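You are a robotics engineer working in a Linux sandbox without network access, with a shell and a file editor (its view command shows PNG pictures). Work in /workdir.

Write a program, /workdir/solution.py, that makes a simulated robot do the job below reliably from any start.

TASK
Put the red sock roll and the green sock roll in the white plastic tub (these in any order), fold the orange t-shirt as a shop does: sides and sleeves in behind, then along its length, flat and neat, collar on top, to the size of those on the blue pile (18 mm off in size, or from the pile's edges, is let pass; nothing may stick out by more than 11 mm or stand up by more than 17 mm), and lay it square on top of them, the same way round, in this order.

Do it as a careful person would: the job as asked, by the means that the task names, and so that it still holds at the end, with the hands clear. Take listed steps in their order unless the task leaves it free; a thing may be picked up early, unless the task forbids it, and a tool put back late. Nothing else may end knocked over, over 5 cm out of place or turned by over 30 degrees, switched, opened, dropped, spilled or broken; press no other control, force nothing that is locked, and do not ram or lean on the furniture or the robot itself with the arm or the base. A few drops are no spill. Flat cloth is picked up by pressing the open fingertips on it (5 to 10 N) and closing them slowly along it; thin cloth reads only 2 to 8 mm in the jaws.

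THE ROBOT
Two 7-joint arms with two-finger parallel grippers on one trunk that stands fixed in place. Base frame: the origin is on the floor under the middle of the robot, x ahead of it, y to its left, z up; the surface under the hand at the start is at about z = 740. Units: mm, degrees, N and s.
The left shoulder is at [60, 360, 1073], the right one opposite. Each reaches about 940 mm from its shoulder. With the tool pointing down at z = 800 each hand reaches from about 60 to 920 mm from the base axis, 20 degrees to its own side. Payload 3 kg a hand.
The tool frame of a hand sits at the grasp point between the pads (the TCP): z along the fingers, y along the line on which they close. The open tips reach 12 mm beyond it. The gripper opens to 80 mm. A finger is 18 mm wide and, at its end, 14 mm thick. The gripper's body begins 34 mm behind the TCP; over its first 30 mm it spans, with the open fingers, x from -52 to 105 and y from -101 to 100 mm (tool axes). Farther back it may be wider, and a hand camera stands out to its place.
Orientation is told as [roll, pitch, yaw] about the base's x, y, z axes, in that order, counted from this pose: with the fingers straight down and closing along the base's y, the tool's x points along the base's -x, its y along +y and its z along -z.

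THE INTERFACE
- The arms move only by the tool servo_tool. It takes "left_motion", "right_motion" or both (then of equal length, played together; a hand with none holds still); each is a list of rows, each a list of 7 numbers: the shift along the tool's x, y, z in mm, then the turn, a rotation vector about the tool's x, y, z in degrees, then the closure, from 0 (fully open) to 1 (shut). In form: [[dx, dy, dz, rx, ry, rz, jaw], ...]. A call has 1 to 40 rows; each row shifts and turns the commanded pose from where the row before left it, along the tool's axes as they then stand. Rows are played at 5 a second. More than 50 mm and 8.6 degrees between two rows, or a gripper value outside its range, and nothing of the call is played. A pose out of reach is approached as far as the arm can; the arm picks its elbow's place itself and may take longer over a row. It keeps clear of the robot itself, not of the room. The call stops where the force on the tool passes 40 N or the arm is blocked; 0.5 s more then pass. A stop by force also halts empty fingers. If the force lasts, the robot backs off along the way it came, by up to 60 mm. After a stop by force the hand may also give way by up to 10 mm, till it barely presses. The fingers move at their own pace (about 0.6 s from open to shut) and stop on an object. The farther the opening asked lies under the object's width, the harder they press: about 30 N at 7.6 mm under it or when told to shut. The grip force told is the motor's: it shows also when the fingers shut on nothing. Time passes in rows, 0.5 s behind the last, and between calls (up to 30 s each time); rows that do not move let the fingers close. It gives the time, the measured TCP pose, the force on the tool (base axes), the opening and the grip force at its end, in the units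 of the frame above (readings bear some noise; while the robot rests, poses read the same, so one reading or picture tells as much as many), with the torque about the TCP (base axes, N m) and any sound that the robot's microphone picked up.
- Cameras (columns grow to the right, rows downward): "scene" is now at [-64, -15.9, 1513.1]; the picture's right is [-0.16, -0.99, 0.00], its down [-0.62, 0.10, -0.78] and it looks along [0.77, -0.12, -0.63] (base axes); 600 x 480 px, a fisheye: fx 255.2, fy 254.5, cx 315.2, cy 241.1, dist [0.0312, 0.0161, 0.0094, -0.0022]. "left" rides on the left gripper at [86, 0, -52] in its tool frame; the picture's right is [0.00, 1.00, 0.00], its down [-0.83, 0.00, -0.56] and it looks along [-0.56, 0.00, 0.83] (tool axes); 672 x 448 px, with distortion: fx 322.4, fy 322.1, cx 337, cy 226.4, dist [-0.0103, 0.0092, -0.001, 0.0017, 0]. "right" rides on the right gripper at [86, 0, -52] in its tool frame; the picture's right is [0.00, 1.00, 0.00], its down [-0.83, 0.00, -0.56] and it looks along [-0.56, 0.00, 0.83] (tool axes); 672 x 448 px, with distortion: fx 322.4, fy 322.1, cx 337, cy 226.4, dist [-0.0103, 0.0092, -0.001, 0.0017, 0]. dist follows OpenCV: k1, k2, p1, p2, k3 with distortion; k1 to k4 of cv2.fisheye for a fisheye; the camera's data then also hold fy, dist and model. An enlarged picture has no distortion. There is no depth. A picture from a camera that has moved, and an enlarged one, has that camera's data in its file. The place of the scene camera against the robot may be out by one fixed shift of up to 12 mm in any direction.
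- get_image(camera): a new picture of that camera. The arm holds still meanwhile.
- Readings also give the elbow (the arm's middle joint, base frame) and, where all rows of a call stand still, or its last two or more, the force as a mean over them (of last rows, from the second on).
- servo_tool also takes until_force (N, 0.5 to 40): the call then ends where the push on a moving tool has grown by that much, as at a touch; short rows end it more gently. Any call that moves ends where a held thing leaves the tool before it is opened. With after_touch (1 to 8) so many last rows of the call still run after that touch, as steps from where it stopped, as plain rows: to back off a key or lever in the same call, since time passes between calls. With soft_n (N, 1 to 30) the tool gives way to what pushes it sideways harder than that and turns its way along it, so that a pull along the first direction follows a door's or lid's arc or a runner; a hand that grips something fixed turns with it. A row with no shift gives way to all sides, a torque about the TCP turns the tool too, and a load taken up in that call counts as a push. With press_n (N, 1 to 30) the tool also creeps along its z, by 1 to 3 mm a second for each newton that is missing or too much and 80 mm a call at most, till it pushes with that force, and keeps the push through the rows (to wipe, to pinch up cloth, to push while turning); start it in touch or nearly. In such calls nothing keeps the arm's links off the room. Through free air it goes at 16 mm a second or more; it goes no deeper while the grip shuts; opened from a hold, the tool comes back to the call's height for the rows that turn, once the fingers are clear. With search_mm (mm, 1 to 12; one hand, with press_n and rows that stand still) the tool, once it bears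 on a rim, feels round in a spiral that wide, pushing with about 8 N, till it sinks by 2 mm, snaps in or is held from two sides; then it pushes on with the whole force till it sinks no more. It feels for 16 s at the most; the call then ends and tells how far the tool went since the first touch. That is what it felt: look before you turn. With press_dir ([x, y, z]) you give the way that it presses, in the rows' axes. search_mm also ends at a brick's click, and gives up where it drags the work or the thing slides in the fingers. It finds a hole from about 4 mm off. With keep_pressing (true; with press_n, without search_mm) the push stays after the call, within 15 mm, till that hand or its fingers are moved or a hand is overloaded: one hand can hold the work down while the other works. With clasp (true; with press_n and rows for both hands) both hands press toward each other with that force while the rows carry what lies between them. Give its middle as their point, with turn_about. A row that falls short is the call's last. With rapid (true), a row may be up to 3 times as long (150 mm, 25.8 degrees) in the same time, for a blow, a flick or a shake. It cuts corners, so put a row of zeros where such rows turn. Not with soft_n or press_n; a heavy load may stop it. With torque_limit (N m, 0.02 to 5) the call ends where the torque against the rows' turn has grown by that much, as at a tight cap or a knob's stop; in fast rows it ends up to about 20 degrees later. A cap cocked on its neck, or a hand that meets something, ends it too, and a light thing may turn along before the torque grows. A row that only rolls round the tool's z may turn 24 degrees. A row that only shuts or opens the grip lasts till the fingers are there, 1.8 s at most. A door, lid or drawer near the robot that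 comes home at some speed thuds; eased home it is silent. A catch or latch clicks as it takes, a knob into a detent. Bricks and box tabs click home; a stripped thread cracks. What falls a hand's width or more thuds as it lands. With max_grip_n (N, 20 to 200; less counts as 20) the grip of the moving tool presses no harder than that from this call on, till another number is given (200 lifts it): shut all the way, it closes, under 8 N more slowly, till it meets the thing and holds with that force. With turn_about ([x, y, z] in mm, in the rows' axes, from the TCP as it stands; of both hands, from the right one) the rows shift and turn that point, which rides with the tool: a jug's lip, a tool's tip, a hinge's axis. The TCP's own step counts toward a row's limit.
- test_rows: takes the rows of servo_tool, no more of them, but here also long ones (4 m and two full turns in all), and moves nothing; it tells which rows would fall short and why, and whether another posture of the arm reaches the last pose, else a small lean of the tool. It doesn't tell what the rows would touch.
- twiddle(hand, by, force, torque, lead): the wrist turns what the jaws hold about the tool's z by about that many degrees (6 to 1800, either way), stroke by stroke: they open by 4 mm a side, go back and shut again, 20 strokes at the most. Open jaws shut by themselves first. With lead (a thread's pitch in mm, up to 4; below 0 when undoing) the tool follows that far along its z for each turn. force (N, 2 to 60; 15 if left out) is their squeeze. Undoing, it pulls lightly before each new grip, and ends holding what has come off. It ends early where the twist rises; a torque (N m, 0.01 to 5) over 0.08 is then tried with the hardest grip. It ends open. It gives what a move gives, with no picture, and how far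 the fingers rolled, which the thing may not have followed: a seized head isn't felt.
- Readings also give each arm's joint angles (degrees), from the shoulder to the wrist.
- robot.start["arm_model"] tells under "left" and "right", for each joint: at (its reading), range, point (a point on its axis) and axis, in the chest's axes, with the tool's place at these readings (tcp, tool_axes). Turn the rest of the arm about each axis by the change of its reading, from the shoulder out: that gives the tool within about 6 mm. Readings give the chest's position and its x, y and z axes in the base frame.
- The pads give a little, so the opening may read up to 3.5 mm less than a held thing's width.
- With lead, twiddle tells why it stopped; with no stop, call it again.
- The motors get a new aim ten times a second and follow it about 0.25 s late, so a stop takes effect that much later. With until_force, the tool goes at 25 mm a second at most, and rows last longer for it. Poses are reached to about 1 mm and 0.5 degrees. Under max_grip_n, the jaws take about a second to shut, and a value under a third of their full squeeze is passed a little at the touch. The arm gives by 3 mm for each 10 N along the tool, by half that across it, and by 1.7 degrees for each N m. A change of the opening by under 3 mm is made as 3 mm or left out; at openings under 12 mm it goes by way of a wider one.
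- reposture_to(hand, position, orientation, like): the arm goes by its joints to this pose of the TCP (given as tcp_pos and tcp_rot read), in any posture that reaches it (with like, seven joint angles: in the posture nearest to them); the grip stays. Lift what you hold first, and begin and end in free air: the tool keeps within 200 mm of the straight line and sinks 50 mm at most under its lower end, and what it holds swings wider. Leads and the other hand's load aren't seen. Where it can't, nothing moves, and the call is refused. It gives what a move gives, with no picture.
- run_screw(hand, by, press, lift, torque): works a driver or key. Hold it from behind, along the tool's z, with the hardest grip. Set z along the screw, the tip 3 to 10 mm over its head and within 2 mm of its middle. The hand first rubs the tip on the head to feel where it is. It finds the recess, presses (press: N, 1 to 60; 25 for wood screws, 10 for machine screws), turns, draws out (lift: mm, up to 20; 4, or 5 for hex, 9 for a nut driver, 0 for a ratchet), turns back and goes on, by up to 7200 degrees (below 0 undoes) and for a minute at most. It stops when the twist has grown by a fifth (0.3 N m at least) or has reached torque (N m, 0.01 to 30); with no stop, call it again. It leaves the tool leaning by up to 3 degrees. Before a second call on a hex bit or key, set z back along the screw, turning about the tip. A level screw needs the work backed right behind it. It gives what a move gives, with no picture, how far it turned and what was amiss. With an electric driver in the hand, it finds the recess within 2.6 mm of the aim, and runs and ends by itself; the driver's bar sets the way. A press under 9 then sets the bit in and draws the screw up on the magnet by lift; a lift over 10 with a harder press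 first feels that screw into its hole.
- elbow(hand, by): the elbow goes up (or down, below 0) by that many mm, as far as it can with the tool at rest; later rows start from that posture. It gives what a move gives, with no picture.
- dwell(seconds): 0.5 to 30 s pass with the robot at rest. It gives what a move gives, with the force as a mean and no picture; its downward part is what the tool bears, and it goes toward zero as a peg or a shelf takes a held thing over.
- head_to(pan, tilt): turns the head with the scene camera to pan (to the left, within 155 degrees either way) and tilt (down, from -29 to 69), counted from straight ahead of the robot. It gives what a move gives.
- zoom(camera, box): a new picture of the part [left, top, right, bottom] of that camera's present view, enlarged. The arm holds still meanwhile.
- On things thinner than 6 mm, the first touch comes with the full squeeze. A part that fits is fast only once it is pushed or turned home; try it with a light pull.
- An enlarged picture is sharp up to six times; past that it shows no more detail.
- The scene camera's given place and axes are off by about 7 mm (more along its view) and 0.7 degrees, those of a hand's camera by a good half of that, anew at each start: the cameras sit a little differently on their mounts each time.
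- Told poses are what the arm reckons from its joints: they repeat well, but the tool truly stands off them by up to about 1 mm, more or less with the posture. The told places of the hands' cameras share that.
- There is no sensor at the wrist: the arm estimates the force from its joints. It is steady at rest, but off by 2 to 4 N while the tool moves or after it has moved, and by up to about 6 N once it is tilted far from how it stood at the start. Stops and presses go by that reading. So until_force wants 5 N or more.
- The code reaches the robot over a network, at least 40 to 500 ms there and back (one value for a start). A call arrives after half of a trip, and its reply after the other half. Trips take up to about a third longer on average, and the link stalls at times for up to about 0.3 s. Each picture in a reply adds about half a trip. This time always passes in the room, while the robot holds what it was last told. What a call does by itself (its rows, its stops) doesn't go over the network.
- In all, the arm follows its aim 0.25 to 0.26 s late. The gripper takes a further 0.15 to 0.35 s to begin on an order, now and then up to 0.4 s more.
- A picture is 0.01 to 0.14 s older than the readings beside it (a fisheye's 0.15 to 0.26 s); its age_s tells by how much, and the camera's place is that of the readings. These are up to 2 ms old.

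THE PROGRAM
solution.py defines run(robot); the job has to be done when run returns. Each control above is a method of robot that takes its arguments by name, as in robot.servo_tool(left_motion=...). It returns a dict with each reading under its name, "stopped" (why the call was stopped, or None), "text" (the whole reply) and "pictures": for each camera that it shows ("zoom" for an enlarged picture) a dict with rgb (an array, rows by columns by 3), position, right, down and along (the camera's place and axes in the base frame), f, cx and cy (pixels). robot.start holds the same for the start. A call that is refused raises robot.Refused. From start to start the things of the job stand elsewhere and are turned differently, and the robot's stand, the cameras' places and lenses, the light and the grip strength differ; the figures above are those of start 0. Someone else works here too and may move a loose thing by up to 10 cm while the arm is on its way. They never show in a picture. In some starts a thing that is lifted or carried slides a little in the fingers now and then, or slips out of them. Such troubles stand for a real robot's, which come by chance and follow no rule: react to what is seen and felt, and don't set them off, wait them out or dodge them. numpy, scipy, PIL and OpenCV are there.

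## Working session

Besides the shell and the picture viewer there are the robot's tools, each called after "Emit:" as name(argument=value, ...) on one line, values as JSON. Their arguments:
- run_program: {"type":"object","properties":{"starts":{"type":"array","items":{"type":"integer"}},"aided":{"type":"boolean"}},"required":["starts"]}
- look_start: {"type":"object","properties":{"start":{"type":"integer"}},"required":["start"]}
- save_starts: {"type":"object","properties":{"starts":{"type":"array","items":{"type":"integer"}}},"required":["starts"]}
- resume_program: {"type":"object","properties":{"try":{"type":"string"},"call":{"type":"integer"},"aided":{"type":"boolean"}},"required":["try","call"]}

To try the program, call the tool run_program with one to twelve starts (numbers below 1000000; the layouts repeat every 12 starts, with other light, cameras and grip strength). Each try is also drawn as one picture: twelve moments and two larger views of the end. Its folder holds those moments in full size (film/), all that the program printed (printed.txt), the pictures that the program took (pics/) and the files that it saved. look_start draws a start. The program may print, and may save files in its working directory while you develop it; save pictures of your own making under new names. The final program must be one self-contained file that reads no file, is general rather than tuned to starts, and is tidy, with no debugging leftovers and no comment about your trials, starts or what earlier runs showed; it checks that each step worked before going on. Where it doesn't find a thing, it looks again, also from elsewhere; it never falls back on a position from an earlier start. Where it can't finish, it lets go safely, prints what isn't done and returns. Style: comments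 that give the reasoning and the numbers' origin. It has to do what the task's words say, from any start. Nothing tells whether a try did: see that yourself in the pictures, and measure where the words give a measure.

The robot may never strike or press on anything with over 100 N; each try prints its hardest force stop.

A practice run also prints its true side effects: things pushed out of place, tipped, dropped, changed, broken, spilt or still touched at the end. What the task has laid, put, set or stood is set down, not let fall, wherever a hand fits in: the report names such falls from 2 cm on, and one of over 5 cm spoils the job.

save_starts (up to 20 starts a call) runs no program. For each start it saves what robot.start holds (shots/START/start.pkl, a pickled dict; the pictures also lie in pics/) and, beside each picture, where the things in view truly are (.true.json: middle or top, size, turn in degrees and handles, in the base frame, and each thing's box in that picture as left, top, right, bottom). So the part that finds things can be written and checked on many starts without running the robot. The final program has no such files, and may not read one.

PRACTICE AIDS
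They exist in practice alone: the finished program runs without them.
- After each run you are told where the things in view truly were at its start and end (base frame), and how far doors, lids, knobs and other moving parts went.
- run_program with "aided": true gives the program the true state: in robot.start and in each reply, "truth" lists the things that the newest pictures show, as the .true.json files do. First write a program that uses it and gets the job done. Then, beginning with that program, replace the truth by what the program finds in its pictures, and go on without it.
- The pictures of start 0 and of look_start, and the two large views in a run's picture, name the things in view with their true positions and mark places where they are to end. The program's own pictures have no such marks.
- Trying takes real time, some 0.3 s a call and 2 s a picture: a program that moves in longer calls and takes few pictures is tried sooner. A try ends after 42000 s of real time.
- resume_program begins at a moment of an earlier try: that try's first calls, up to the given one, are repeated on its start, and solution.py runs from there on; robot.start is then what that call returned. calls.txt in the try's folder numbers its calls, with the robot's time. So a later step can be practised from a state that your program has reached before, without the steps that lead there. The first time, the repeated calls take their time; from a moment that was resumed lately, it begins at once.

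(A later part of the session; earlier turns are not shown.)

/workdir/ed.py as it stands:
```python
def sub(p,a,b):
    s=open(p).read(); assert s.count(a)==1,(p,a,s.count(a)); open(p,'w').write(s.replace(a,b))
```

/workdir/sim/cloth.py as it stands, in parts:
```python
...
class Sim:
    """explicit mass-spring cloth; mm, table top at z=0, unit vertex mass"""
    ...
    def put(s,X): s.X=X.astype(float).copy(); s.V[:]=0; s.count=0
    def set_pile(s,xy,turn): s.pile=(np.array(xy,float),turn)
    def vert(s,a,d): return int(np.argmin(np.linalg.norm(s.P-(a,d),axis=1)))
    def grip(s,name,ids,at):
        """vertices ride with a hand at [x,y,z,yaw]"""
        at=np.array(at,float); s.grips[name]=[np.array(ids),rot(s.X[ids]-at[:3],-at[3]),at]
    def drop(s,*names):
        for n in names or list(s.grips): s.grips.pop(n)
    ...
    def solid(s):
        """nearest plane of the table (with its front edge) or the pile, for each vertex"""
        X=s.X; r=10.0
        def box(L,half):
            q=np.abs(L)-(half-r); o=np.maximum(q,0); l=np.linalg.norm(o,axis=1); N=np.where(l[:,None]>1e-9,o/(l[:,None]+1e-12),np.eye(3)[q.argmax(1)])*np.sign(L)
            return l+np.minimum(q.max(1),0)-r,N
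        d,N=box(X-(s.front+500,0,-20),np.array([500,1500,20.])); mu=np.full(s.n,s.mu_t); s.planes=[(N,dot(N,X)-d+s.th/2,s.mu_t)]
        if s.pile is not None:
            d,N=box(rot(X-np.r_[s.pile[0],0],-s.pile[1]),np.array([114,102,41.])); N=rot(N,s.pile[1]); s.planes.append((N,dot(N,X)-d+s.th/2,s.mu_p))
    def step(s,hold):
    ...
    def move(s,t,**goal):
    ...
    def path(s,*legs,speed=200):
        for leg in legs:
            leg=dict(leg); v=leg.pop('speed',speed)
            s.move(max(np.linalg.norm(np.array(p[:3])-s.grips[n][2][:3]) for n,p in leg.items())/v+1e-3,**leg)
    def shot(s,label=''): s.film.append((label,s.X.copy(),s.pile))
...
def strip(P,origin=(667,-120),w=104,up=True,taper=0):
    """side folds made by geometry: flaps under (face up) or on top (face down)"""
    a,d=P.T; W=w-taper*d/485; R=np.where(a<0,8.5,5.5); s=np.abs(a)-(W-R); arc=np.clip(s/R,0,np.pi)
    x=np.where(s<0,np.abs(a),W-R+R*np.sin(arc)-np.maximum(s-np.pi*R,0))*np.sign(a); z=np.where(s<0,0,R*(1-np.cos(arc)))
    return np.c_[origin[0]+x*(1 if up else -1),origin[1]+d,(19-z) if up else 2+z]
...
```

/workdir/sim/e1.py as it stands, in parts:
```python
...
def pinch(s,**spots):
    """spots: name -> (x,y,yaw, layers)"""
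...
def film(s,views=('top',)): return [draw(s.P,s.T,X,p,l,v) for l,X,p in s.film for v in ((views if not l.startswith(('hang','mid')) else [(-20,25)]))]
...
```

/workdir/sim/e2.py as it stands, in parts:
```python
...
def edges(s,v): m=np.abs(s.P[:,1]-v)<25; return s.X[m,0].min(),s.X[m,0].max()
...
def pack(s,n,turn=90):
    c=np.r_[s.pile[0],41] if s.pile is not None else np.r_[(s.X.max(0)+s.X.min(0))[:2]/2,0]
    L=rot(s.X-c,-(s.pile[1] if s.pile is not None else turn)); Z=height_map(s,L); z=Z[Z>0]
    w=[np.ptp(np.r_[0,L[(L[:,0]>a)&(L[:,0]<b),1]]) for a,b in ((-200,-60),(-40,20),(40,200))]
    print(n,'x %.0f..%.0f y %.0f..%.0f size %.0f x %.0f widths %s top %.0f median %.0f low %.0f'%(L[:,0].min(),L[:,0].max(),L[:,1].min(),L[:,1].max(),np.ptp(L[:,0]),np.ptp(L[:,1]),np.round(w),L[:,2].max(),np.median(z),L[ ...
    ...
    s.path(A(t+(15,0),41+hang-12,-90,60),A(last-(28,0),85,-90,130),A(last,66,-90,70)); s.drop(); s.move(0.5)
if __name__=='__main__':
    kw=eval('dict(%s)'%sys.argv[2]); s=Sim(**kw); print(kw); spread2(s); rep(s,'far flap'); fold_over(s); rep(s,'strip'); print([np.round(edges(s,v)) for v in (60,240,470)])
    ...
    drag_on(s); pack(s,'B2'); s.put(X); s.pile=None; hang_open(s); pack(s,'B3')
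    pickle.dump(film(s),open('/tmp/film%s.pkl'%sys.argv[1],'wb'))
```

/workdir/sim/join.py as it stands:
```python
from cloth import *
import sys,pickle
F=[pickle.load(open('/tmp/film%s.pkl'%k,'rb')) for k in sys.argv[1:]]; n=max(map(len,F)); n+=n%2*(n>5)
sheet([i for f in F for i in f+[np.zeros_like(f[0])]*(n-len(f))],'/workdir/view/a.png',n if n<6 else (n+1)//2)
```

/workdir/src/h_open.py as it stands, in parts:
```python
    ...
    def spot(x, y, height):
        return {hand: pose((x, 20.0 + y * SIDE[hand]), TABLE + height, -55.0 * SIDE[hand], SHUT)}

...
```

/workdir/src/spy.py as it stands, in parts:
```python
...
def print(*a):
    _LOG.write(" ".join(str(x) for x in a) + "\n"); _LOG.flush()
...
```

View /workdir/view/a.png

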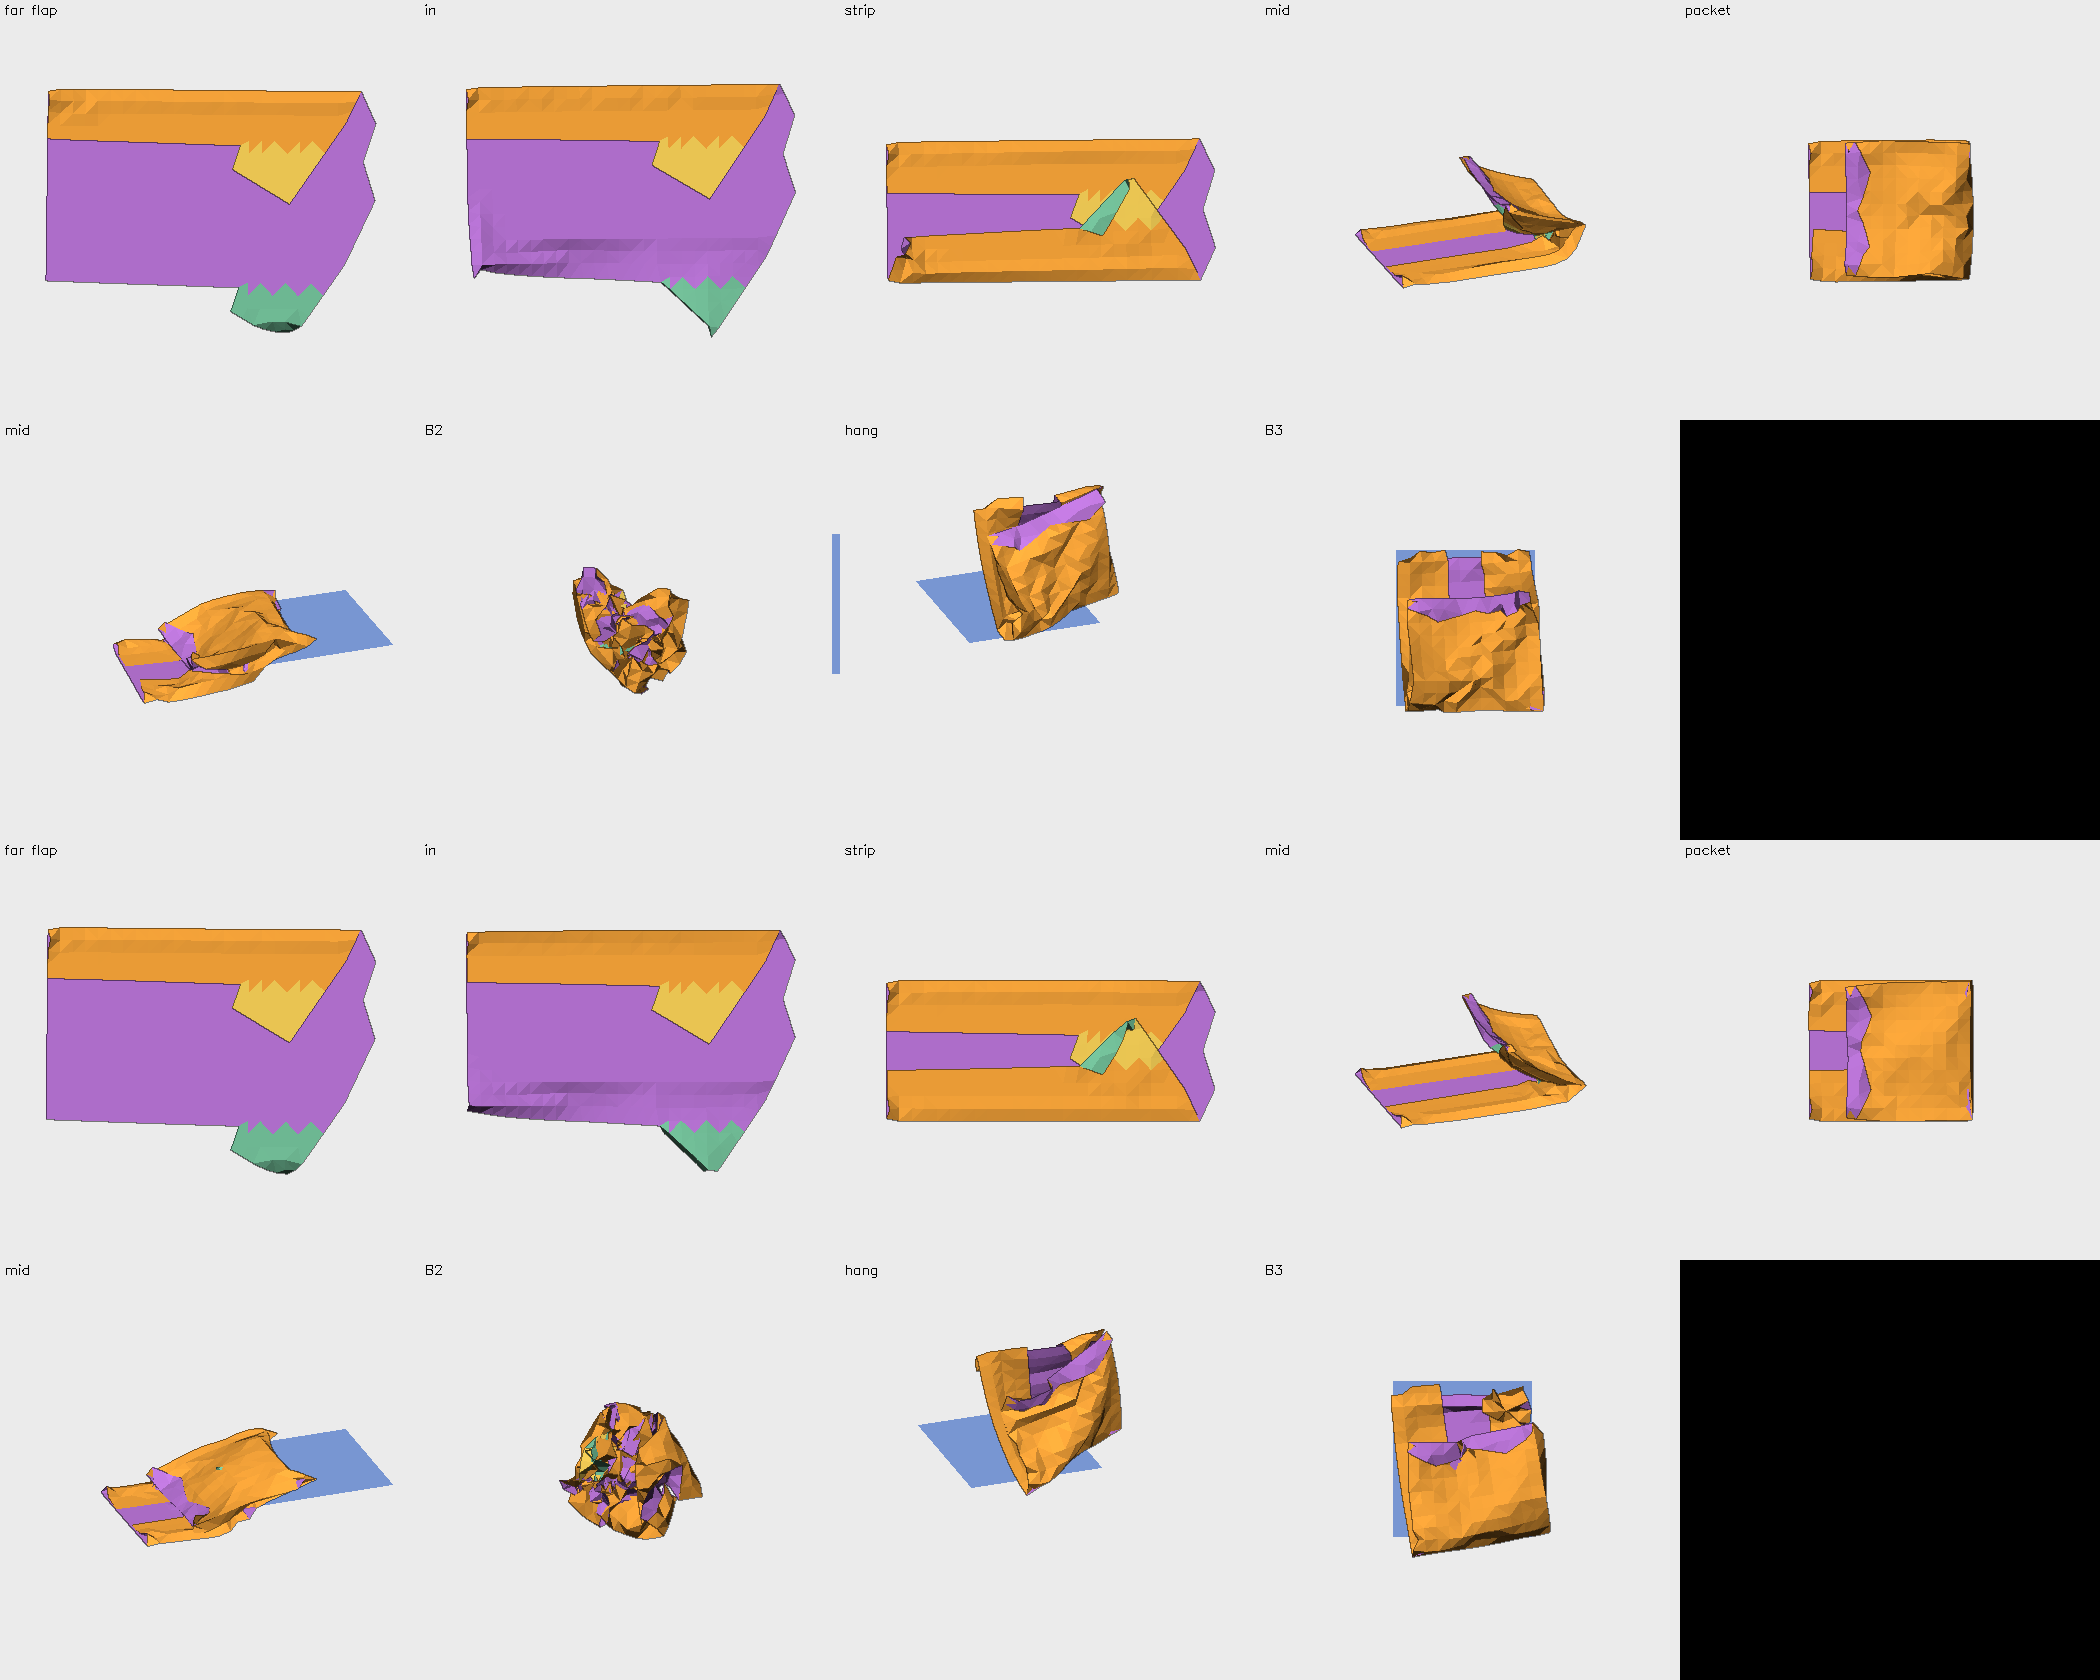

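```bash
cd /workdir/sim && python3 - <<'E'
import sys; sys.path.insert(0,'..')
from ed import sub
sub('cloth.py',"def box(L,half):\n","def box(L,half,r=r):\n")
sub('cloth.py',"np.array([114,102,41.]))","np.array([118,106,41.]),26.0)")
E
cat > e3.py <<'E'
from e2 import *
def gf(s,spot=(92,30),layers=2,H=70,low=22,end=0,prof=((.04,.5),(.14,1),(.5,1),(.85,.8),(1,0))):
    n,f=edges(s,50); y=s.X[:,1].min()+spot[1]; hem=np.median(s.X[s.P[:,1]>480,1]); n1,f1=edges(s,470); span=f-n-2*(105-spot[0])
    for name,x,sg in (('a',(n+f+span)/2,-1),('b',(n+f-span)/2,1)):
        ids=[s.vert(sg*spot[0],spot[1])]+([s.vert(sg*(214-spot[0]),spot[1]+10)] if layers>1 else [])
        c=s.X[ids[0]]; s.grip(name,ids,(c[0],c[1],c[2]-6,0)); off=s.grips[name][1]; off[:,2]=6+(off[:,2]-6)*0.5; off[:,:2]*=0.6
    A,B=s.grips['a'][2].copy(),s.grips['b'][2].copy(); print(s.P[s.grips['a'][0]]); ye=hem-(A[1]-s.X[:,1].min())+end
    for u,v in prof:
        m=u*((n1+f1)-(n+f))/2
        s.path(dict(a=(A[0]+m,A[1]+u*(ye-A[1]),low+v*(H-low),0),b=(B[0]+m,B[1]+u*(ye-B[1]),low+v*(H-low),0),speed=180 if u<1 else 100))
        if u==.5: s.shot('mid')
    s.drop(); s.move(0.5)
def drag2(s,H=120,gap=25):
    y=s.X[:,1].min(); m=s.X[:,1]<y+40; n,f=s.X[m,0].min(),s.X[m,0].max(); mid=(n+f)/2
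    for name,x in (('a',f-16),('b',n+16)):
        c=np.nonzero((np.abs(s.X[:,0]-x)<12))[0]; i=c[np.argmin(s.X[c,1])]; s.grip(name,[i],(x,s.X[i,1],s.X[i,2]-4,0))
    s.set_pile((mid,y-gap-114),90); ye=y-gap-114-116
    P=lambda yy,h,v:dict(a=(f-16,yy,h,0),b=(n+16,yy,h,0),speed=v)
    s.path(P(y-12,50,100),P(y-60,H,150),P(y-140,H,150)); s.shot('mid'); s.path(P(ye+70,H*0.8,150),P(ye+20,60,120),P(ye,52,100)); s.drop(); s.move(0.5)
def roll(s,H=110,layers=1,extra=25):
    """face-up strip, rolled toward its hem (+y) and on to the pile"""
    mid=s.X[np.abs(s.P[:,1]-242)<30]; n,f=mid[:,0].min()+20,mid[:,0].max()-14; y=(s.X[:,1].min()+s.X[:,1].max())/2+2; hem=s.X[:,1].max()
    pinch(s,a=(f,y,0,layers),b=(n,y,0,layers)); s.set_pile(((n+f)/2-3,hem+extra+114),-90); ye=hem+extra+114+110
    P=lambda yy,h,v:dict(a=(f,yy,h,0),b=(n,yy,h,0),speed=v)
    s.path(P(y+40,H*.7,150),P(y+110,H,180),P(y+260,H,180)); s.shot('mid'); s.path(P(ye-130,H+20,180)); s.shot('mid2'); s.path(P(ye-25,70,150),P(ye,52,100)); s.drop(); s.move(0.5)
if __name__=='__main__':
    tag=sys.argv[1]; s=Sim(ell=10.5,mu_t=0.5,mu_c=0.7)
    if tag=='a':
        for kw in (dict(),dict(spot=(75,15),layers=1),dict(H=110)):
            s.pile=None; s.put(strip(s.P,up=False)); s.move(0.5); gf(s,**kw); pack(s,'g '+str(kw))
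            if len(kw)<2: drag2(s,H=120 if kw else 80); pack(s,'on')
    else:
        for kw in (dict(H=70),dict(H=110),dict(H=160)):
            s.pile=None; s.put(strip(s.P)); s.move(0.5); roll(s,**kw); pack(s,'roll '+str(kw))
    pickle.dump(film(s),open('/tmp/film%s.pkl'%tag,'wb'))
E
(python3 e3.py a > /tmp/a.txt 2>&1 & python3 e3.py b > /tmp/b.txt 2>&1; wait; cat /tmp/a.txt /tmp/b.txt; python3 join.py a b)
```

```text
[[ -85.26315789   37.30769231]
 [-120.33333333   29.33333333]]
g {} x -123..123 y -108..108 size 245 x 216 widths [208. 209. 215.] top 45 median 18 low 2
on x -113..127 y -109..103 size 240 x 212 widths [206. 207. 212.] top 37 median 20 low -21
[[-72.83333333   7.33333333]]
g {'spot': (75, 15), 'layers': 1} x -125..125 y -106..106 size 250 x 213 widths [208. 209. 213.] top 68 median 17 low 2
[[ -85.26315789   37.30769231]
 [-120.33333333   29.33333333]]
g {'H': 110} x -124..124 y -104..104 size 248 x 209 widths [208. 208. 208.] top 48 median 20 low 2
on x -114..125 y -107..105 size 239 x 211 widths [208. 207. 210.] top 29 median 18 low -23
roll {'H': 70} x -104..129 y -124..112 size 233 x 236 widths [206. 213. 236.] top 45 median 20 low -26
roll {'H': 110} x -104..127 y -127..104 size 231 x 231 widths [192. 207. 231.] top 44 median 23 low -27
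roll {'H': 160} x -108..129 y -134..158 size 237 x 293 widths [208. 286. 277.] top 37 median 20 low -39
```

View /workdir/view/a.png

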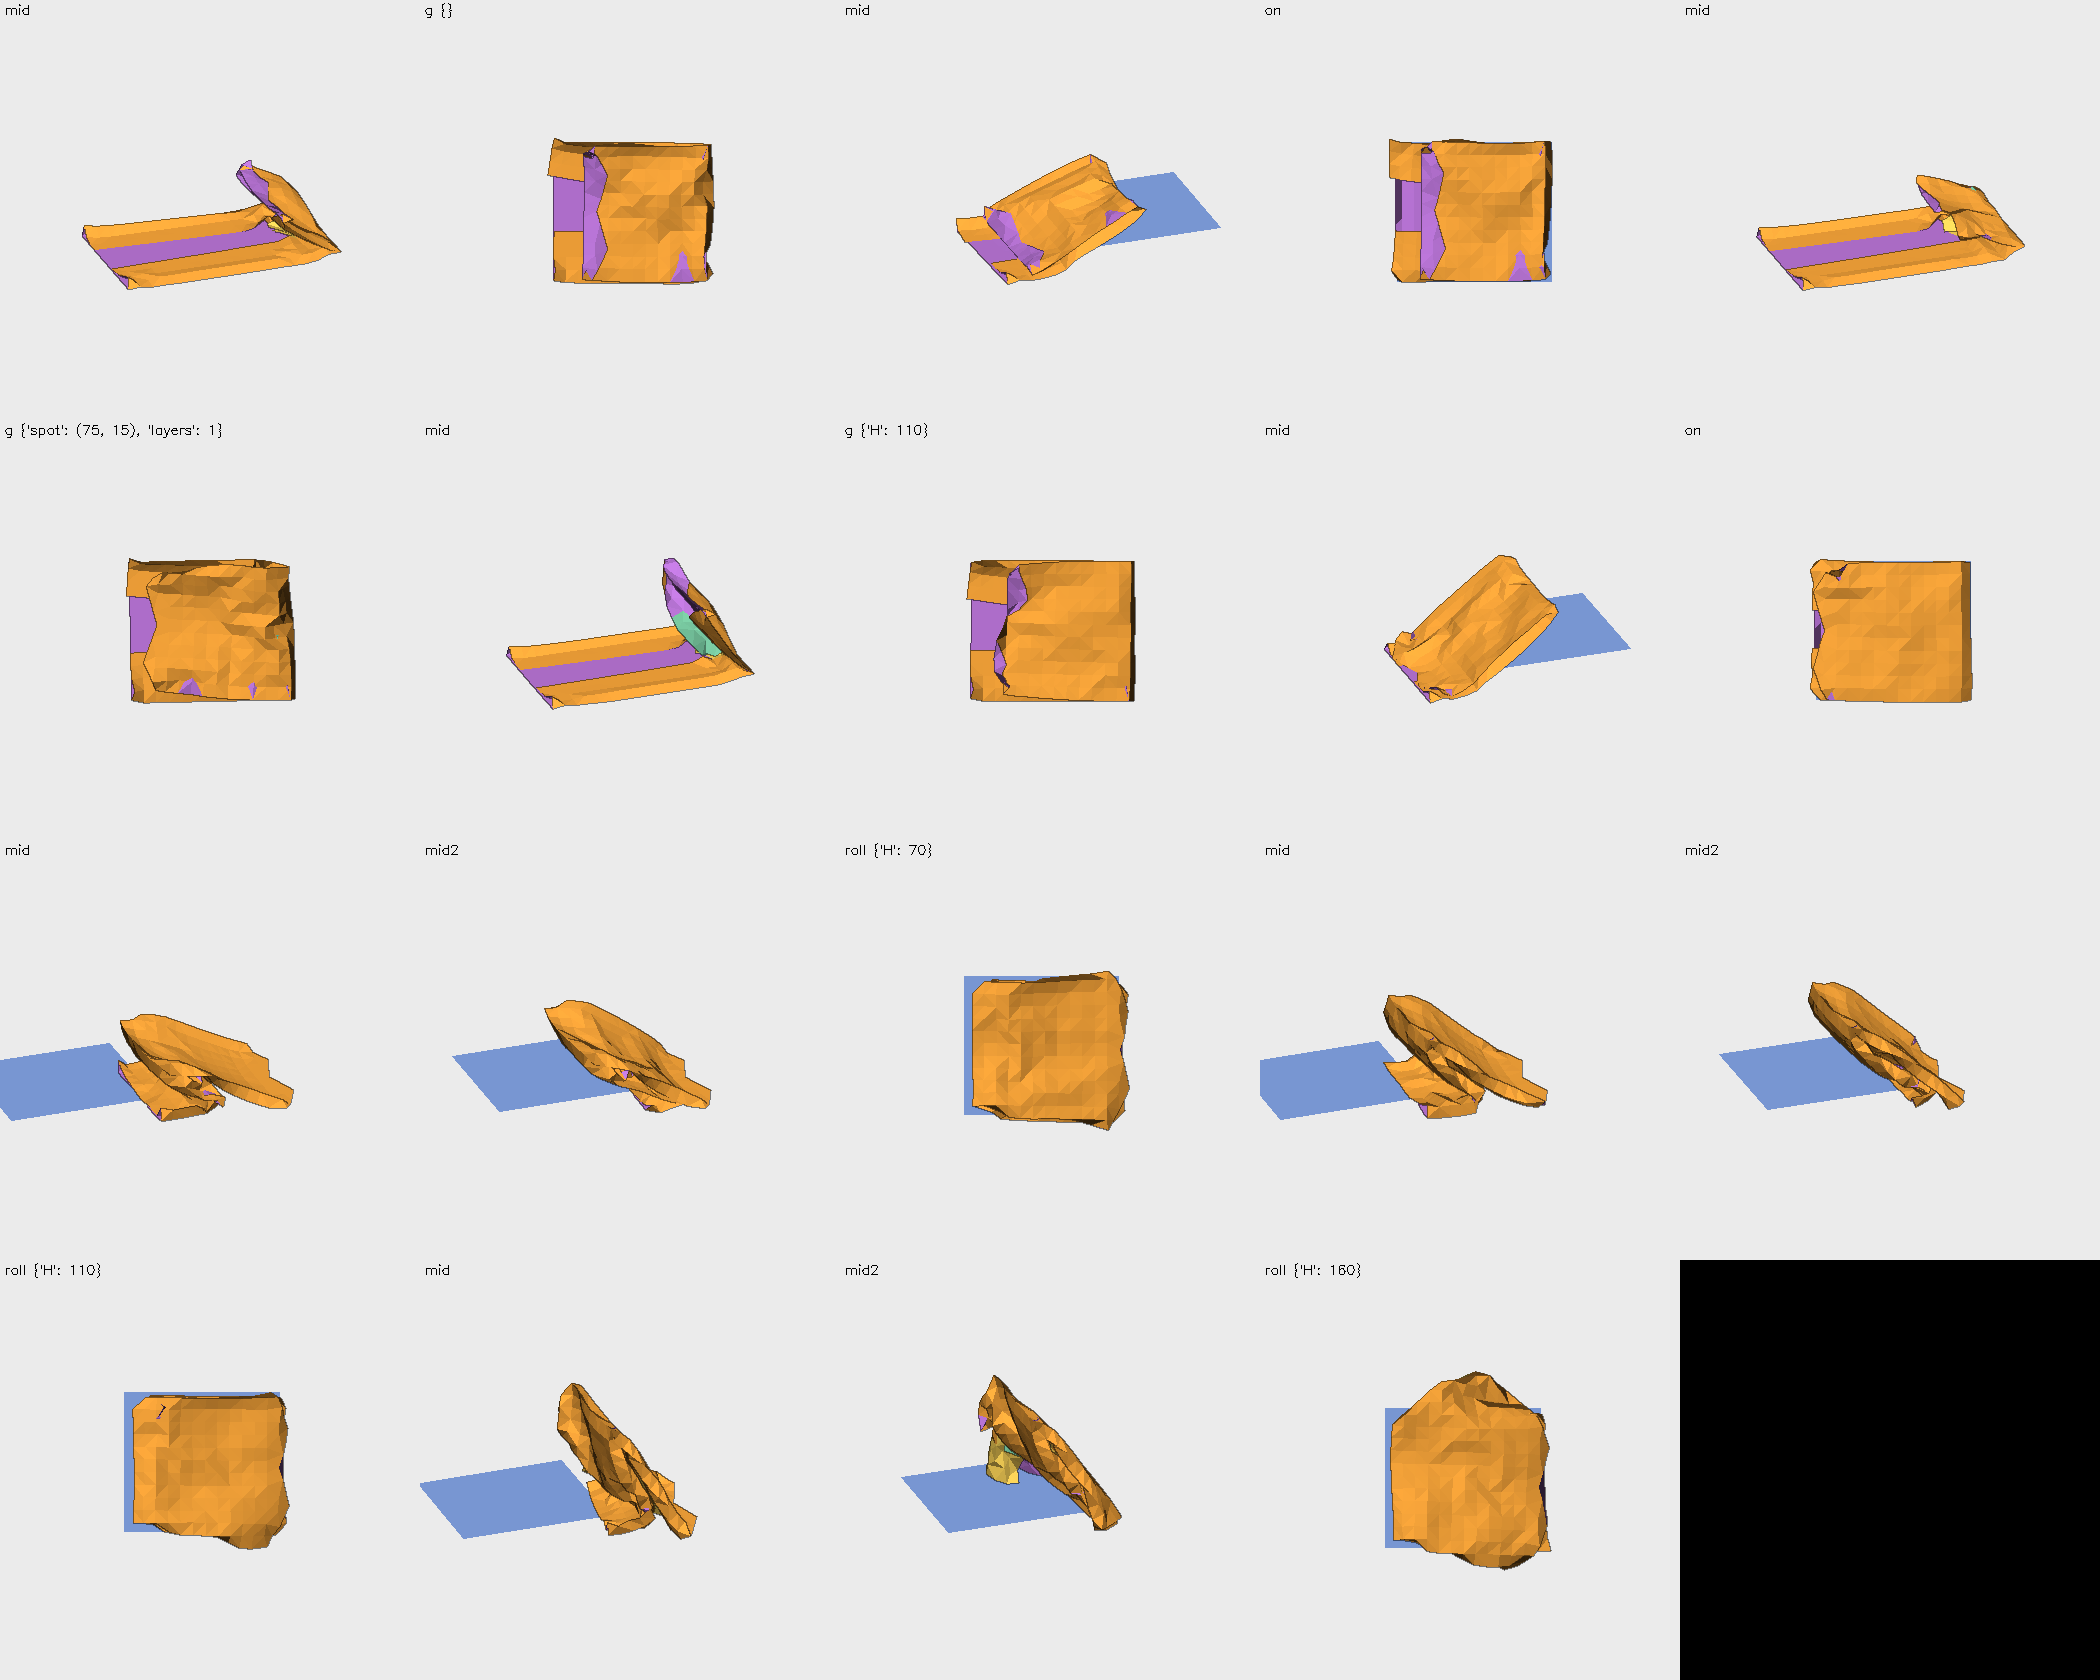

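```bash
cd /workdir && cut -c1-170 runs/013_start5/log.txt | sed -n 40,150p
```

```text
  #39 servo t=70.9(+1.8) w=259 2r  R[ 764 -228  816][  0  26 102] w76.2 F[ 0  0 -1] e[ 352 -305 1209] 
  #40 servo t=73.4(+2.5) w=268 6r until_force R[ 766 -228  765][  0  26 102] w76.2 F[ 0  0 -1] e[ 364 -300 1177] 
  #41 servo t=75.3(+1.9) w=275 1r  R[ 764 -228  766][  0  26 102] w33.0 F[0 0 0] e[ 363 -301 1178] 
  #42 servo t=76.7(+1.4) w=281 4r  R[ 764 -228  865][  0  26 102] w29.9 F[-1  0 -1] e[ 339 -307 1234] 
  #43 servo t=79.5(+2.8) w=295 10r  R[ 795 -366 1063][  0  25 180] w29.9 F[ 0  0 -1] e[ 256 -425 1326] 
  #44 get_i t=79.5(+0.0) w=296 right BLUE [683.0, -414.0] -87.0
  #45 servo t=81.8(+2.3) w=308 7r  R[ 888 -395  819][  0  26 167] w29.9 F[ 0 -1 -1] e[ 373 -416 1147] 
  #46 servo t=84.3(+2.5) w=319 6r until_force R[ 890 -398  771][  0  26 167] w29.9 F[-1 -1  0] e[ 380 -414 1111] 
  #47 servo t=85.5(+1.2) w=323 1r  R[ 890 -398  771][  0  26 168] w59.8 F[ 0  0 -1] e[ 380 -414 1111] 
  #48 servo t=87.1(+1.6) w=328 4r  R[ 889 -398  865][  0  26 168] w59.8 F[-1 -1 -1] e[ 365 -420 1174] 
  #49 servo t=89.5(+2.4) w=333 5r  R[ 796 -367 1061][  0  25 179] w79.9 F[-1  2 -2] e[ 257 -427 1325] 
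  #50 get_i t=89.5(+0.0) w=334 right BLUE [683.0, -414.0] -87.0
  #51 servo t=91.5(+2.0) w=338 2r  L[ 671  265 1116][0 6 0] w79.9 F[0 0 0] e[ 223  364 1356] 
  #52 get_i t=91.5(+0.0) w=340 left BLUE [683.0, -414.0] -87.0
  #53 servo t=99.8(+8.3) w=492 26r  L[723 256 804][ 0  0 -8] w6.1 F[1 0 0] e[ 338  374 1244] R[ 500 -540 1043][0 0 0] w79.9 F[-1  2  0] e[  93 -344 1398] 
  #54 servo t=107.6(+7.8) w=907 33r  L[660  56 872][0 0 0] w47.9 F[0 0 1] e[ 311  306 1275] 
  #55 servo t=109.6(+2.0) w=919 7r  L[ 671  263 1115][0 6 0] w79.9 F[0 0 0] e[ 224  366 1355] 
  #56 get_i t=109.6(+0.0) w=921 left TRUTH [[725, -100, 743], [722, 31, 768], [683, -135, 750], [786, -79, 741], [625, -13, 749]] top 803 open 0.22 CORNERS [[682, 98, 779
  #57 servo t=111.7(+2.1) w=927 6r  L[554 288 867][ 0  0 -8] w79.9 F[0 0 0] e[ 211  376 1362] 
  #58 servo t=113.3(+1.6) w=931 5r  L[555 290 791][ 0  0 -8] w79.9 F[0 0 0] e[ 266  386 1325] 
  #59 servo t=117.6(+4.3) w=949 18r  L[886 265 790][ -2 -13   0] w79.9 F[-1  0  0] e[ 386  344 1093] 
  #60 servo t=118.4(+0.8) w=952 1r  L[874 266 790][ -2 -13   0] w79.9 F[ 0  1 -1] e[ 383  350 1118] 
  #61 servo t=120.8(+2.4) w=959 9r  L[ 667  266 1114][  0 -14   0] w79.9 F[ 0  1 -1] e[ 157  350 1385] 
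  #62 get_i t=120.8(+0.0) w=961 left TRUTH [[725, -100, 743], [722, 31, 768], [683, -135, 750], [786, -79, 741], [625, -13, 749]] top 803 open 0.22 CORNERS [[682, 98, 779
basket [1048.8  256.5] 0.0 lane 132.5
  #63 elbow t=122.0(+1.2) w=964 left [ 668  264 1114][  0 -14   0] e[ 158  350 1384] q[-15   3  25 112  -5  51  12] left hand out of reach, approached as far as the arm c
  #64 elbow t=122.9(+0.9) w=966 right [ 500 -540 1042][0 0 0] e[  93 -344 1398] q[-48 -12  25 135   6  56 -27] right hand out of reach, approached as far as the arm can: 
  #65 servo t=126.2(+3.3) w=975 10r  R[ 673 -120 1116][ 0 10  0] w79.9 F[0 0 0] e[ 287 -345 1307] 
  #66 get_i t=126.2(+0.0) w=976 right TRUTH [[725, -100, 743], [722, 31, 768], [683, -135, 750], [786, -79, 741], [625, -13, 749]] top 803 open 0.22 CORNERS [[682, 98, 77
  #67 servo t=131.0(+4.8) w=1031 16r  R[ 676 -120  759][ 0  0 93] w45.9 F[0 0 0] e[ 365 -390 1186] 
  #68 servo t=134.6(+3.6) w=1159 8r press_n R[ 677 -119  754][ 0  0 93] w3.7 F[-1  0  9] e[ 366 -389 1183] 
  #69 servo t=142.7(+8.1) w=1493 37r  L[ 501  540 1042][0 0 0] w79.9 F[ 0  0 -1] e[  85  364 1399] R[ 601 -311 1028][ 0  0 55] w3.7 F[-1  0  0] e[ 154 -367 1386] 
  #70 servo t=145.6(+2.9) w=1608 11r  L[ 674  101 1115][ 0 10  0] w79.9 F[1 2 0] e[ 283  316 1308] 
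  #71 get_i t=145.6(+0.0) w=1614 left TRUTH [[663, 59, 743], [695, -124, 755], [592, -323, 1015], [771, -31, 741], [636, -246, 778]] top 1035 open 0.28 CORNERS [[630, 55,
  #72 servo t=149.2(+3.6) w=1779 14r  L[646  39 760][  0   0 -76] w45.9 F[0 0 0] e[ 353  308 1207] 
  #73 servo t=156.2(+7.0) w=2055 8r press_n L[648  38 754][  0   0 -76] w7.5 F[-1  1  9] e[ 355  306 1202] 
  #74 servo t=159.2(+3.0) w=2158 11r  L[ 719  274 1167][  0   0 -85] w4.4 F[ 0  0 -2] e[ 256  388 1333] R[ 720 -193 1171][ 0  0 85] w3.7 F[ 0  1 -1] e[ 285 -381 1308] 
  #75 servo t=161.0(+1.8) w=2218 6r until_force L[ 720  299 1172][  0   0 -85] w4.4 F[ 0  0 -1] e[ 250  394 1337] R[ 720 -220 1172][ 0  0 85] w3.7 F[ 0  1 -1] e[ 277 -392
  #76 servo t=167.3(+6.3) w=2509 23r  L[859 290 827][  3   0 -85] w4.4 F[ 0  0 -1] e[ 384  369 1115] R[ 830 -161  873][-1  0 85] w47.6 F[ 0  0 -1] e[ 379 -326 1133] 
  #77 servo t=170.3(+3.0) w=2657 11r  R[ 672  -30 1116][ 0 10  0] w77.5 F[0 0 0] e[ 308 -286 1272] 
  #78 get_i t=170.3(+0.0) w=2663 right TRUTH [[859, 307, 814], [720, 144, 742], [832, -205, 746], [528, 181, 748], [627, -86, 742]] top 835 open 0.61 CORNERS [[529, 192, 
sleeve [[614.6 -94.5] 40.8 m1.4] [[536.5 226.2] -13.4 m4.7]
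  #79 servo t=173.4(+3.1) w=2801 11r  R[578  14 759][ 0  0 41] w39.8 F[-2  1  1] e[ 344 -293 1220] 
  #80 servo t=180.4(+7.0) w=3059 8r press_n R[580  16 755][ 0 -1 41] w4.4 F[0 1 8] e[ 345 -292 1216] 
  #81 servo t=184.2(+3.8) w=3190 12r  L[ 620  341 1212][  0   0 -85] w4.4 F[0 0 0] e[ 140  355 1390] R[ 622  -75 1147][ 0  0 85] w4.1 F[1 2 0] e[ 235 -357 1348] 
  #82 servo t=185.2(+1.0) w=3220 2r until_force L[ 620  346 1212][  0   0 -85] w4.4 F[-1 -1 -1] e[ 142  357 1389] R[ 620  -80 1151][ 0  0 85] w4.1 F[ 0  2 -1] e[ 228 -358
  #83 servo t=191.7(+6.5) w=3398 25r  L[876 345 881][  7  -1 -85] w48.3 F[ 0  0 -1] e[ 379  392 1138] R[827 -82 867][-6 -3 85] w47.9 F[-1  1  0] e[ 341 -201 1122] 
  #84 servo t=195.0(+3.3) w=3406 13r  L[ 672  114 1115][ 0 10  0] w79.9 F[ 1  0 -1] e[ 276  321 1315] R[ 499 -538 1042][0 0 0] w79.9 F[0 2 0] e[ 174 -196 1332] 
  #85 get_i t=195.0(+0.0) w=3408 left TRUTH [[858, 358, 750], [681, 381, 742], [504, 31, 723], [723, 25, 750], [752, -103, 742]] top 779 open 0.72 BLUE [683.0, -414.0] -8
  #86 zoom t=195.0(+0.0) w=3410 scene TRUTH [[858, 358, 750], [681, 381, 742], [504, 31, 723], [723, 25, 750], [752, -103, 742]] top 779 open 0.72 BLUE [683.0, -414.0] -8
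spread [[ 751.1 -117.6] 84.1 m0.7] [[ 730.3 -128.4] 75.6 m0.8] 427.875 0.085
  #87 servo t=200.2(+5.2) w=3441 17r  L[745 354 760][   0    0 -103] w40.1 F[ 1 -1 -1] e[ 349  449 1196] R[646 -64 759][ 0  0 77] w40.1 F[ 1  0 -1] e[ 230 -100 1175] 
  #88 servo t=207.2(+7.0) w=3649 8r press_n L[746 353 754][   0    0 -103] w3.4 F[0 0 8] e[ 352  448 1190] R[646 -64 754][ 0  0 77] w3.7 F[-2  0  8] e[ 230  -99 1171] 
  #89 servo t=215.2(+8.0) w=4004 33r  L[ 894  347 1118][ 23   0 -90] w3.4 F[-1  1 -1] e[ 345  397 1227] R[ 893  -83 1116][-34 -11  93] w3.7 F[-2  0 -3] e[ 327 -211 1188] 
  #90 servo t=225.8(+10.6) w=4376 26r  L[552 345 865][  0   0 -90] w16.3 F[ 1  1 -1] e[ 204  426 1358] R[552 -81 867][ 0  0 90] w15.6 F[-1  1 -1] e[ 143 -135 1295] 
  #91 servo t=228.8(+3.0) w=4387 11r  L[ 670  112 1116][ 0 10  0] w79.6 F[2 0 0] e[ 283  336 1311] R[ 500 -541 1042][0 0 0] w79.9 F[-1  0  0] e[ 162 -220 1350] 
  #92 get_i t=228.8(+0.0) w=4389 left TRUTH [[815, 369, 745], [603, 357, 742], [693, -27, 749], [906, -10, 751], [647, -108, 742]] top 760 open 0.77 BLUE [683.0, -414.0] 
  #93 zoom t=228.8(+0.0) w=4391 scene TRUTH [[815, 369, 745], [603, 357, 742], [693, -27, 749], [906, -10, 751], [647, -108, 742]] top 760 open 0.77 BLUE [683.0, -414.0] 
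near fold [[ 645.6 -121.5] 88.6 m1.3] [-102.1 -115.6] [174.1 165.1] 0.092
  #94 servo t=233.8(+5.0) w=4434 16r  L[747 354 759][  0   0 -89] w39.8 F[1 0 0] e[ 348  470 1181] R[752 -80 762][ 0  0 91] w39.8 F[0 1 0] e[ 313 -161 1129] 
  #95 servo t=237.6(+3.8) w=4556 8r press_n L[748 354 754][  0   0 -89] w3.7 F[0 0 9] e[ 350  469 1177] R[753 -80 754][ 0  0 91] w3.7 F[-1 -1  8] e[ 314 -161 1122] 
  #96 servo t=243.5(+5.9) w=4758 24r  L[750 354 864][  8   0 -90] w16.0 F[ 0  0 -1] e[ 311  472 1250] R[755 -80 863][-8  0 91] w15.6 F[-1  0  0] e[ 279 -150 1194] 
  #97 servo t=246.6(+3.1) w=4768 12r  L[ 672  112 1114][ 0 10  0] w79.9 F[ 0  0 -1] e[ 283  336 1310] R[ 498 -540 1040][0 0 0] w79.6 F[0 1 0] e[ 157 -222 1353] 
  #98 get_i t=246.6(+0.0) w=4770 left TRUTH [[704, 365, 742], [608, 358, 742], [700, -30, 741], [630, -11, 745], [663, -110, 743]] top 763 open 0.56 CORNERS [[759, 365, 7
  #99 zoom t=246.6(+0.0) w=4771 scene TRUTH [[704, 365, 742], [608, 358, 742], [700, -30, 741], [630, -11, 745], [663, -110, 743]] top 763 open 0.56 CORNERS [[759, 365, 7
strip [658.9 124.9] -89.119 495.657 222.458 [-107.5 -106.5] [108.9 107.6] [216.4 214.1] -2.707
  #100 servo t=248.6(+2.0) w=4776 5r  R[ 672 -413 1115][0 6 0] w79.6 F[-1  0  1] e[ 246 -243 1315] 
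  #101 get_i t=248.6(+0.0) w=4777 right TRUTH [[704, 365, 742], [608, 358, 742], [700, -30, 741], [630, -11, 745], [663, -110, 743]] top 763 open 0.56 CORNERS [[759, 365,
  #102 servo t=251.9(+3.3) w=4786 12r  R[ 682 -547  867][ -1 -15  90] w79.6 F[0 1 0] e[ 341 -309 1231] 
  #103 servo t=253.7(+1.8) w=4791 6r  R[ 680 -549  762][  0 -15  89] w79.6 F[0 1 0] e[ 369 -299 1158] 
  #104 servo t=256.5(+2.8) w=4802 11r  R[ 659 -365  764][  0 -15  86] w79.6 F[ 0 -1  0] e[ 312 -194 1197] 
  #105 servo t=257.3(+0.8) w=4807 1r  R[ 659 -376  763][  0 -15  86] w79.6 F[-1  1 -1] e[ 316 -199 1196] 
  #106 servo t=260.7(+3.4) w=4817 14r  R[ 674 -250 1115][0 6 0] w79.6 F[ 0  0 -1] e[ 231 -159 1265] 
  #107 get_i t=260.7(+0.0) w=4819 right TRUTH [[704, 365, 742], [608, 358, 742], [700, -30, 741], [630, -11, 745], [663, -110, 743]] top 763 open 0.56 CORNERS [[759, 365,
  #108 servo t=266.1(+5.4) w=4832 22r  L[753 234 927][   0    0 -179] w40.1 F[ 0  0 -1] e[ 336  449 1223] R[548 -28 927][  0 -20   1] w41.5 F[ 0 -1  0] e[  11  -51 1167] 
  #109 elbow t=267.9(+1.8) w=4837 left [753 234 927][   0    0 -179] e[ 315  348 1277] q[  -2   37   16   88  -11   57 -162] left hand out of reach, approached as far as 
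  #110 elbow t=270.2(+2.3) w=4843 right [548 -27 928][  0 -20   1] e[ 139 -208 1351] q[-97 -20 133 130   6  20  34] 
  #111 servo t=272.9(+2.7) w=4879 8r  L[753 123 760][   0    0 -179] w40.1 F[0 1 0] e[ 365  295 1170] R[568 121 762][  0 -20   1] w38.4 F[0 0 1] e[ 189  -89 1201] 
  #112 servo t=275.5(+2.6) w=4979 8r press_n L[754 123 756][   0    0 -179] w6.8 F[0 0 8] e[ 366  295 1166] R[571 121 757][  0 -20   1] w4.8 F[-1 -2  9] e[ 192  -88 1196]
  #113 servo t=281.3(+5.8) w=5240 24r  L[ 808 -146 1032][ 34 -23 -94] w5.4 F[0 3 0] e[ 340  216 1160] R[ 825 -337 1034][  0 -20  93] w4.4 F[0 3 0] e[ 359 -324 1200] 
  #114 zoom t=281.3(+0.0) w=5245 scene TRUTH [[819, -184, 791], [812, -330, 794], [799, -264, 853], [803, -241, 867], [836, -233, 805]] top 1041 open 0.10 CORNERS [[794, 
  #115 servo t=291.6(+10.3) w=5634 23r  L[ 553 -165  912][  0   0 -87] w16.3 F[ 0 -1  0] e[ 297  217 1246] R[ 562 -351  911][  0 -20  93] w16.3 F[ 0  1 -1] e[ 196 -254 13
  #116 servo t=296.2(+4.6) w=5648 16r  L[ 500  539 1040][0 0 0] w79.9 F[ 0  0 -1] e[  86  362 1399] 
  #117 servo t=299.2(+3.0) w=5657 12r  R[ 673 -250 1116][ 0 10  0] w79.9 F[ 0  1 -1] e[ 238 -182 1281] 
  #118 get_i t=299.2(+0.0) w=5659 right TRUTH [[775, -185, 789], [775, -357, 780], [723, -274, 789], [708, -251, 787], [779, -248, 785]] top 816 open 0.31 CORNERS [[755, 
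packet [ 666.2 -246. ] -90.0 247.5 243.0 pile [ 663.8 -249.7] 2.862405300140381
  #119 servo t=300.7(+1.5) w=5664 3r  R[ 697 -249  992][ 0 15  0] w79.9 F[0 2 1] e[ 279 -175 1229] 
  #120 get_i t=300.7(+0.0) w=5665 right TRUTH [[775, -185, 789], [775, -357, 780], [723, -274, 789], [708, -251, 787], [779, -248, 785]] top 816 open 0.31 CORNERS [[755, 
  #121 servo t=303.8(+3.1) w=5674 12r  R[ 643 -425  881][  0 -25  90] w79.9 F[ 0  2 -1] e[ 293 -270 1283] 
  #122 get_i t=303.8(+0.0) w=5677 right TRUTH [[775, -185, 789], [775, -357, 780], [723, -274, 789], [708, -251, 787], [779, -248, 785]] top 816 open 0.31 CORNERS [[755, 
  #123 servo t=306.9(+3.1) w=5686 12r  R[ 656 -319 1115][ 0 10 -1] w79.9 F[-1  1  0] e[ 235 -186 1287] 
  #124 servo t=312.3(+5.4) w=5702 19r  L[923 258 864][ -3 -24   1] w79.9 F[-2  0 -1] e[ 383  340 1114] 
  #125 servo t=313.9(+1.6) w=5708 5r  L[924 258 789][ -4 -30   1] w79.9 F[-1  1  1] e[ 386  340 1070] 
  #126 servo t=318.1(+4.2) w=5723 18r  L[600 282 790][ 0  0 -8] w79.9 F[2 0 0] e[ 286  379 1308] 
  #127 servo t=319.7(+1.6) w=5727 1r  L[611 281 790][ 0  0 -8] w79.9 F[0 1 0] e[ 291  379 1303] 
  #128 servo t=322.0(+2.3) w=5733 8r  L[ 674  264 1115][0 6 0] w79.9 F[ 1  0 -1] e[ 226  360 1354] 
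  #129 get_i t=322.0(+0.0) w=5734 left TRUTH [[775, -185, 789], [775, -357, 780], [723, -274, 789], [708, -251, 787], [779, -248, 785]] top 816 open 0.31 CORNERS [[755, -
  #130 servo t=325.3(+3.3) w=5744 12r  R[ 647 -115  866][ 0 25 97] w79.9 F[-1  0  0] e[ 188  -87 1199] 
  #131 servo t=327.1(+1.8) w=5755 6r  R[ 647 -115  762][ 0 24 97] w79.9 F[-1  0  2] e[ 210  -79 1147] 
  #132 servo t=329.5(+2.4) w=5800 11r  R[ 659 -231  764][ 0 25 98] w79.9 F[0 0 0] e[ 232  -95 1157] stopped in row 10 (right hand): the force on the tool passed its limit
  #133 servo t=330.9(+1.4) w=5832 4r  R[ 666 -299  763][ 0 25 98] w79.9 F[0 3 4] e[ 256 -114 1162] 
  #134 servo t=331.7(+0.8) w=5847 1r  R[ 664 -287  761][ 0 25 98] w79.9 F[ 0 -1  0] e[ 251 -110 1161] 
  #135 servo t=335.6(+3.9) w=5878 16r  R[ 673 -415 1115][0 6 0] w79.9 F[-1  0  0] e[ 262 -214 1283] 
  #136 get_i t=335.6(+0.0) w=5880 right TRUTH [[793, -343, 789], [802, -514, 775], [745, -434, 790], [728, -412, 787], [799, -406, 785]] top 815 open 0.31 CORNERS [[766, 
back {'basket': (array([737.4, 259.2]), -7.288948059082031), 'pile': (array([ 663.8, -249.7]), 2.862405300140381), 'tub': (array([ 918.1, -369.7]), 77.96940612792969), 'r
```

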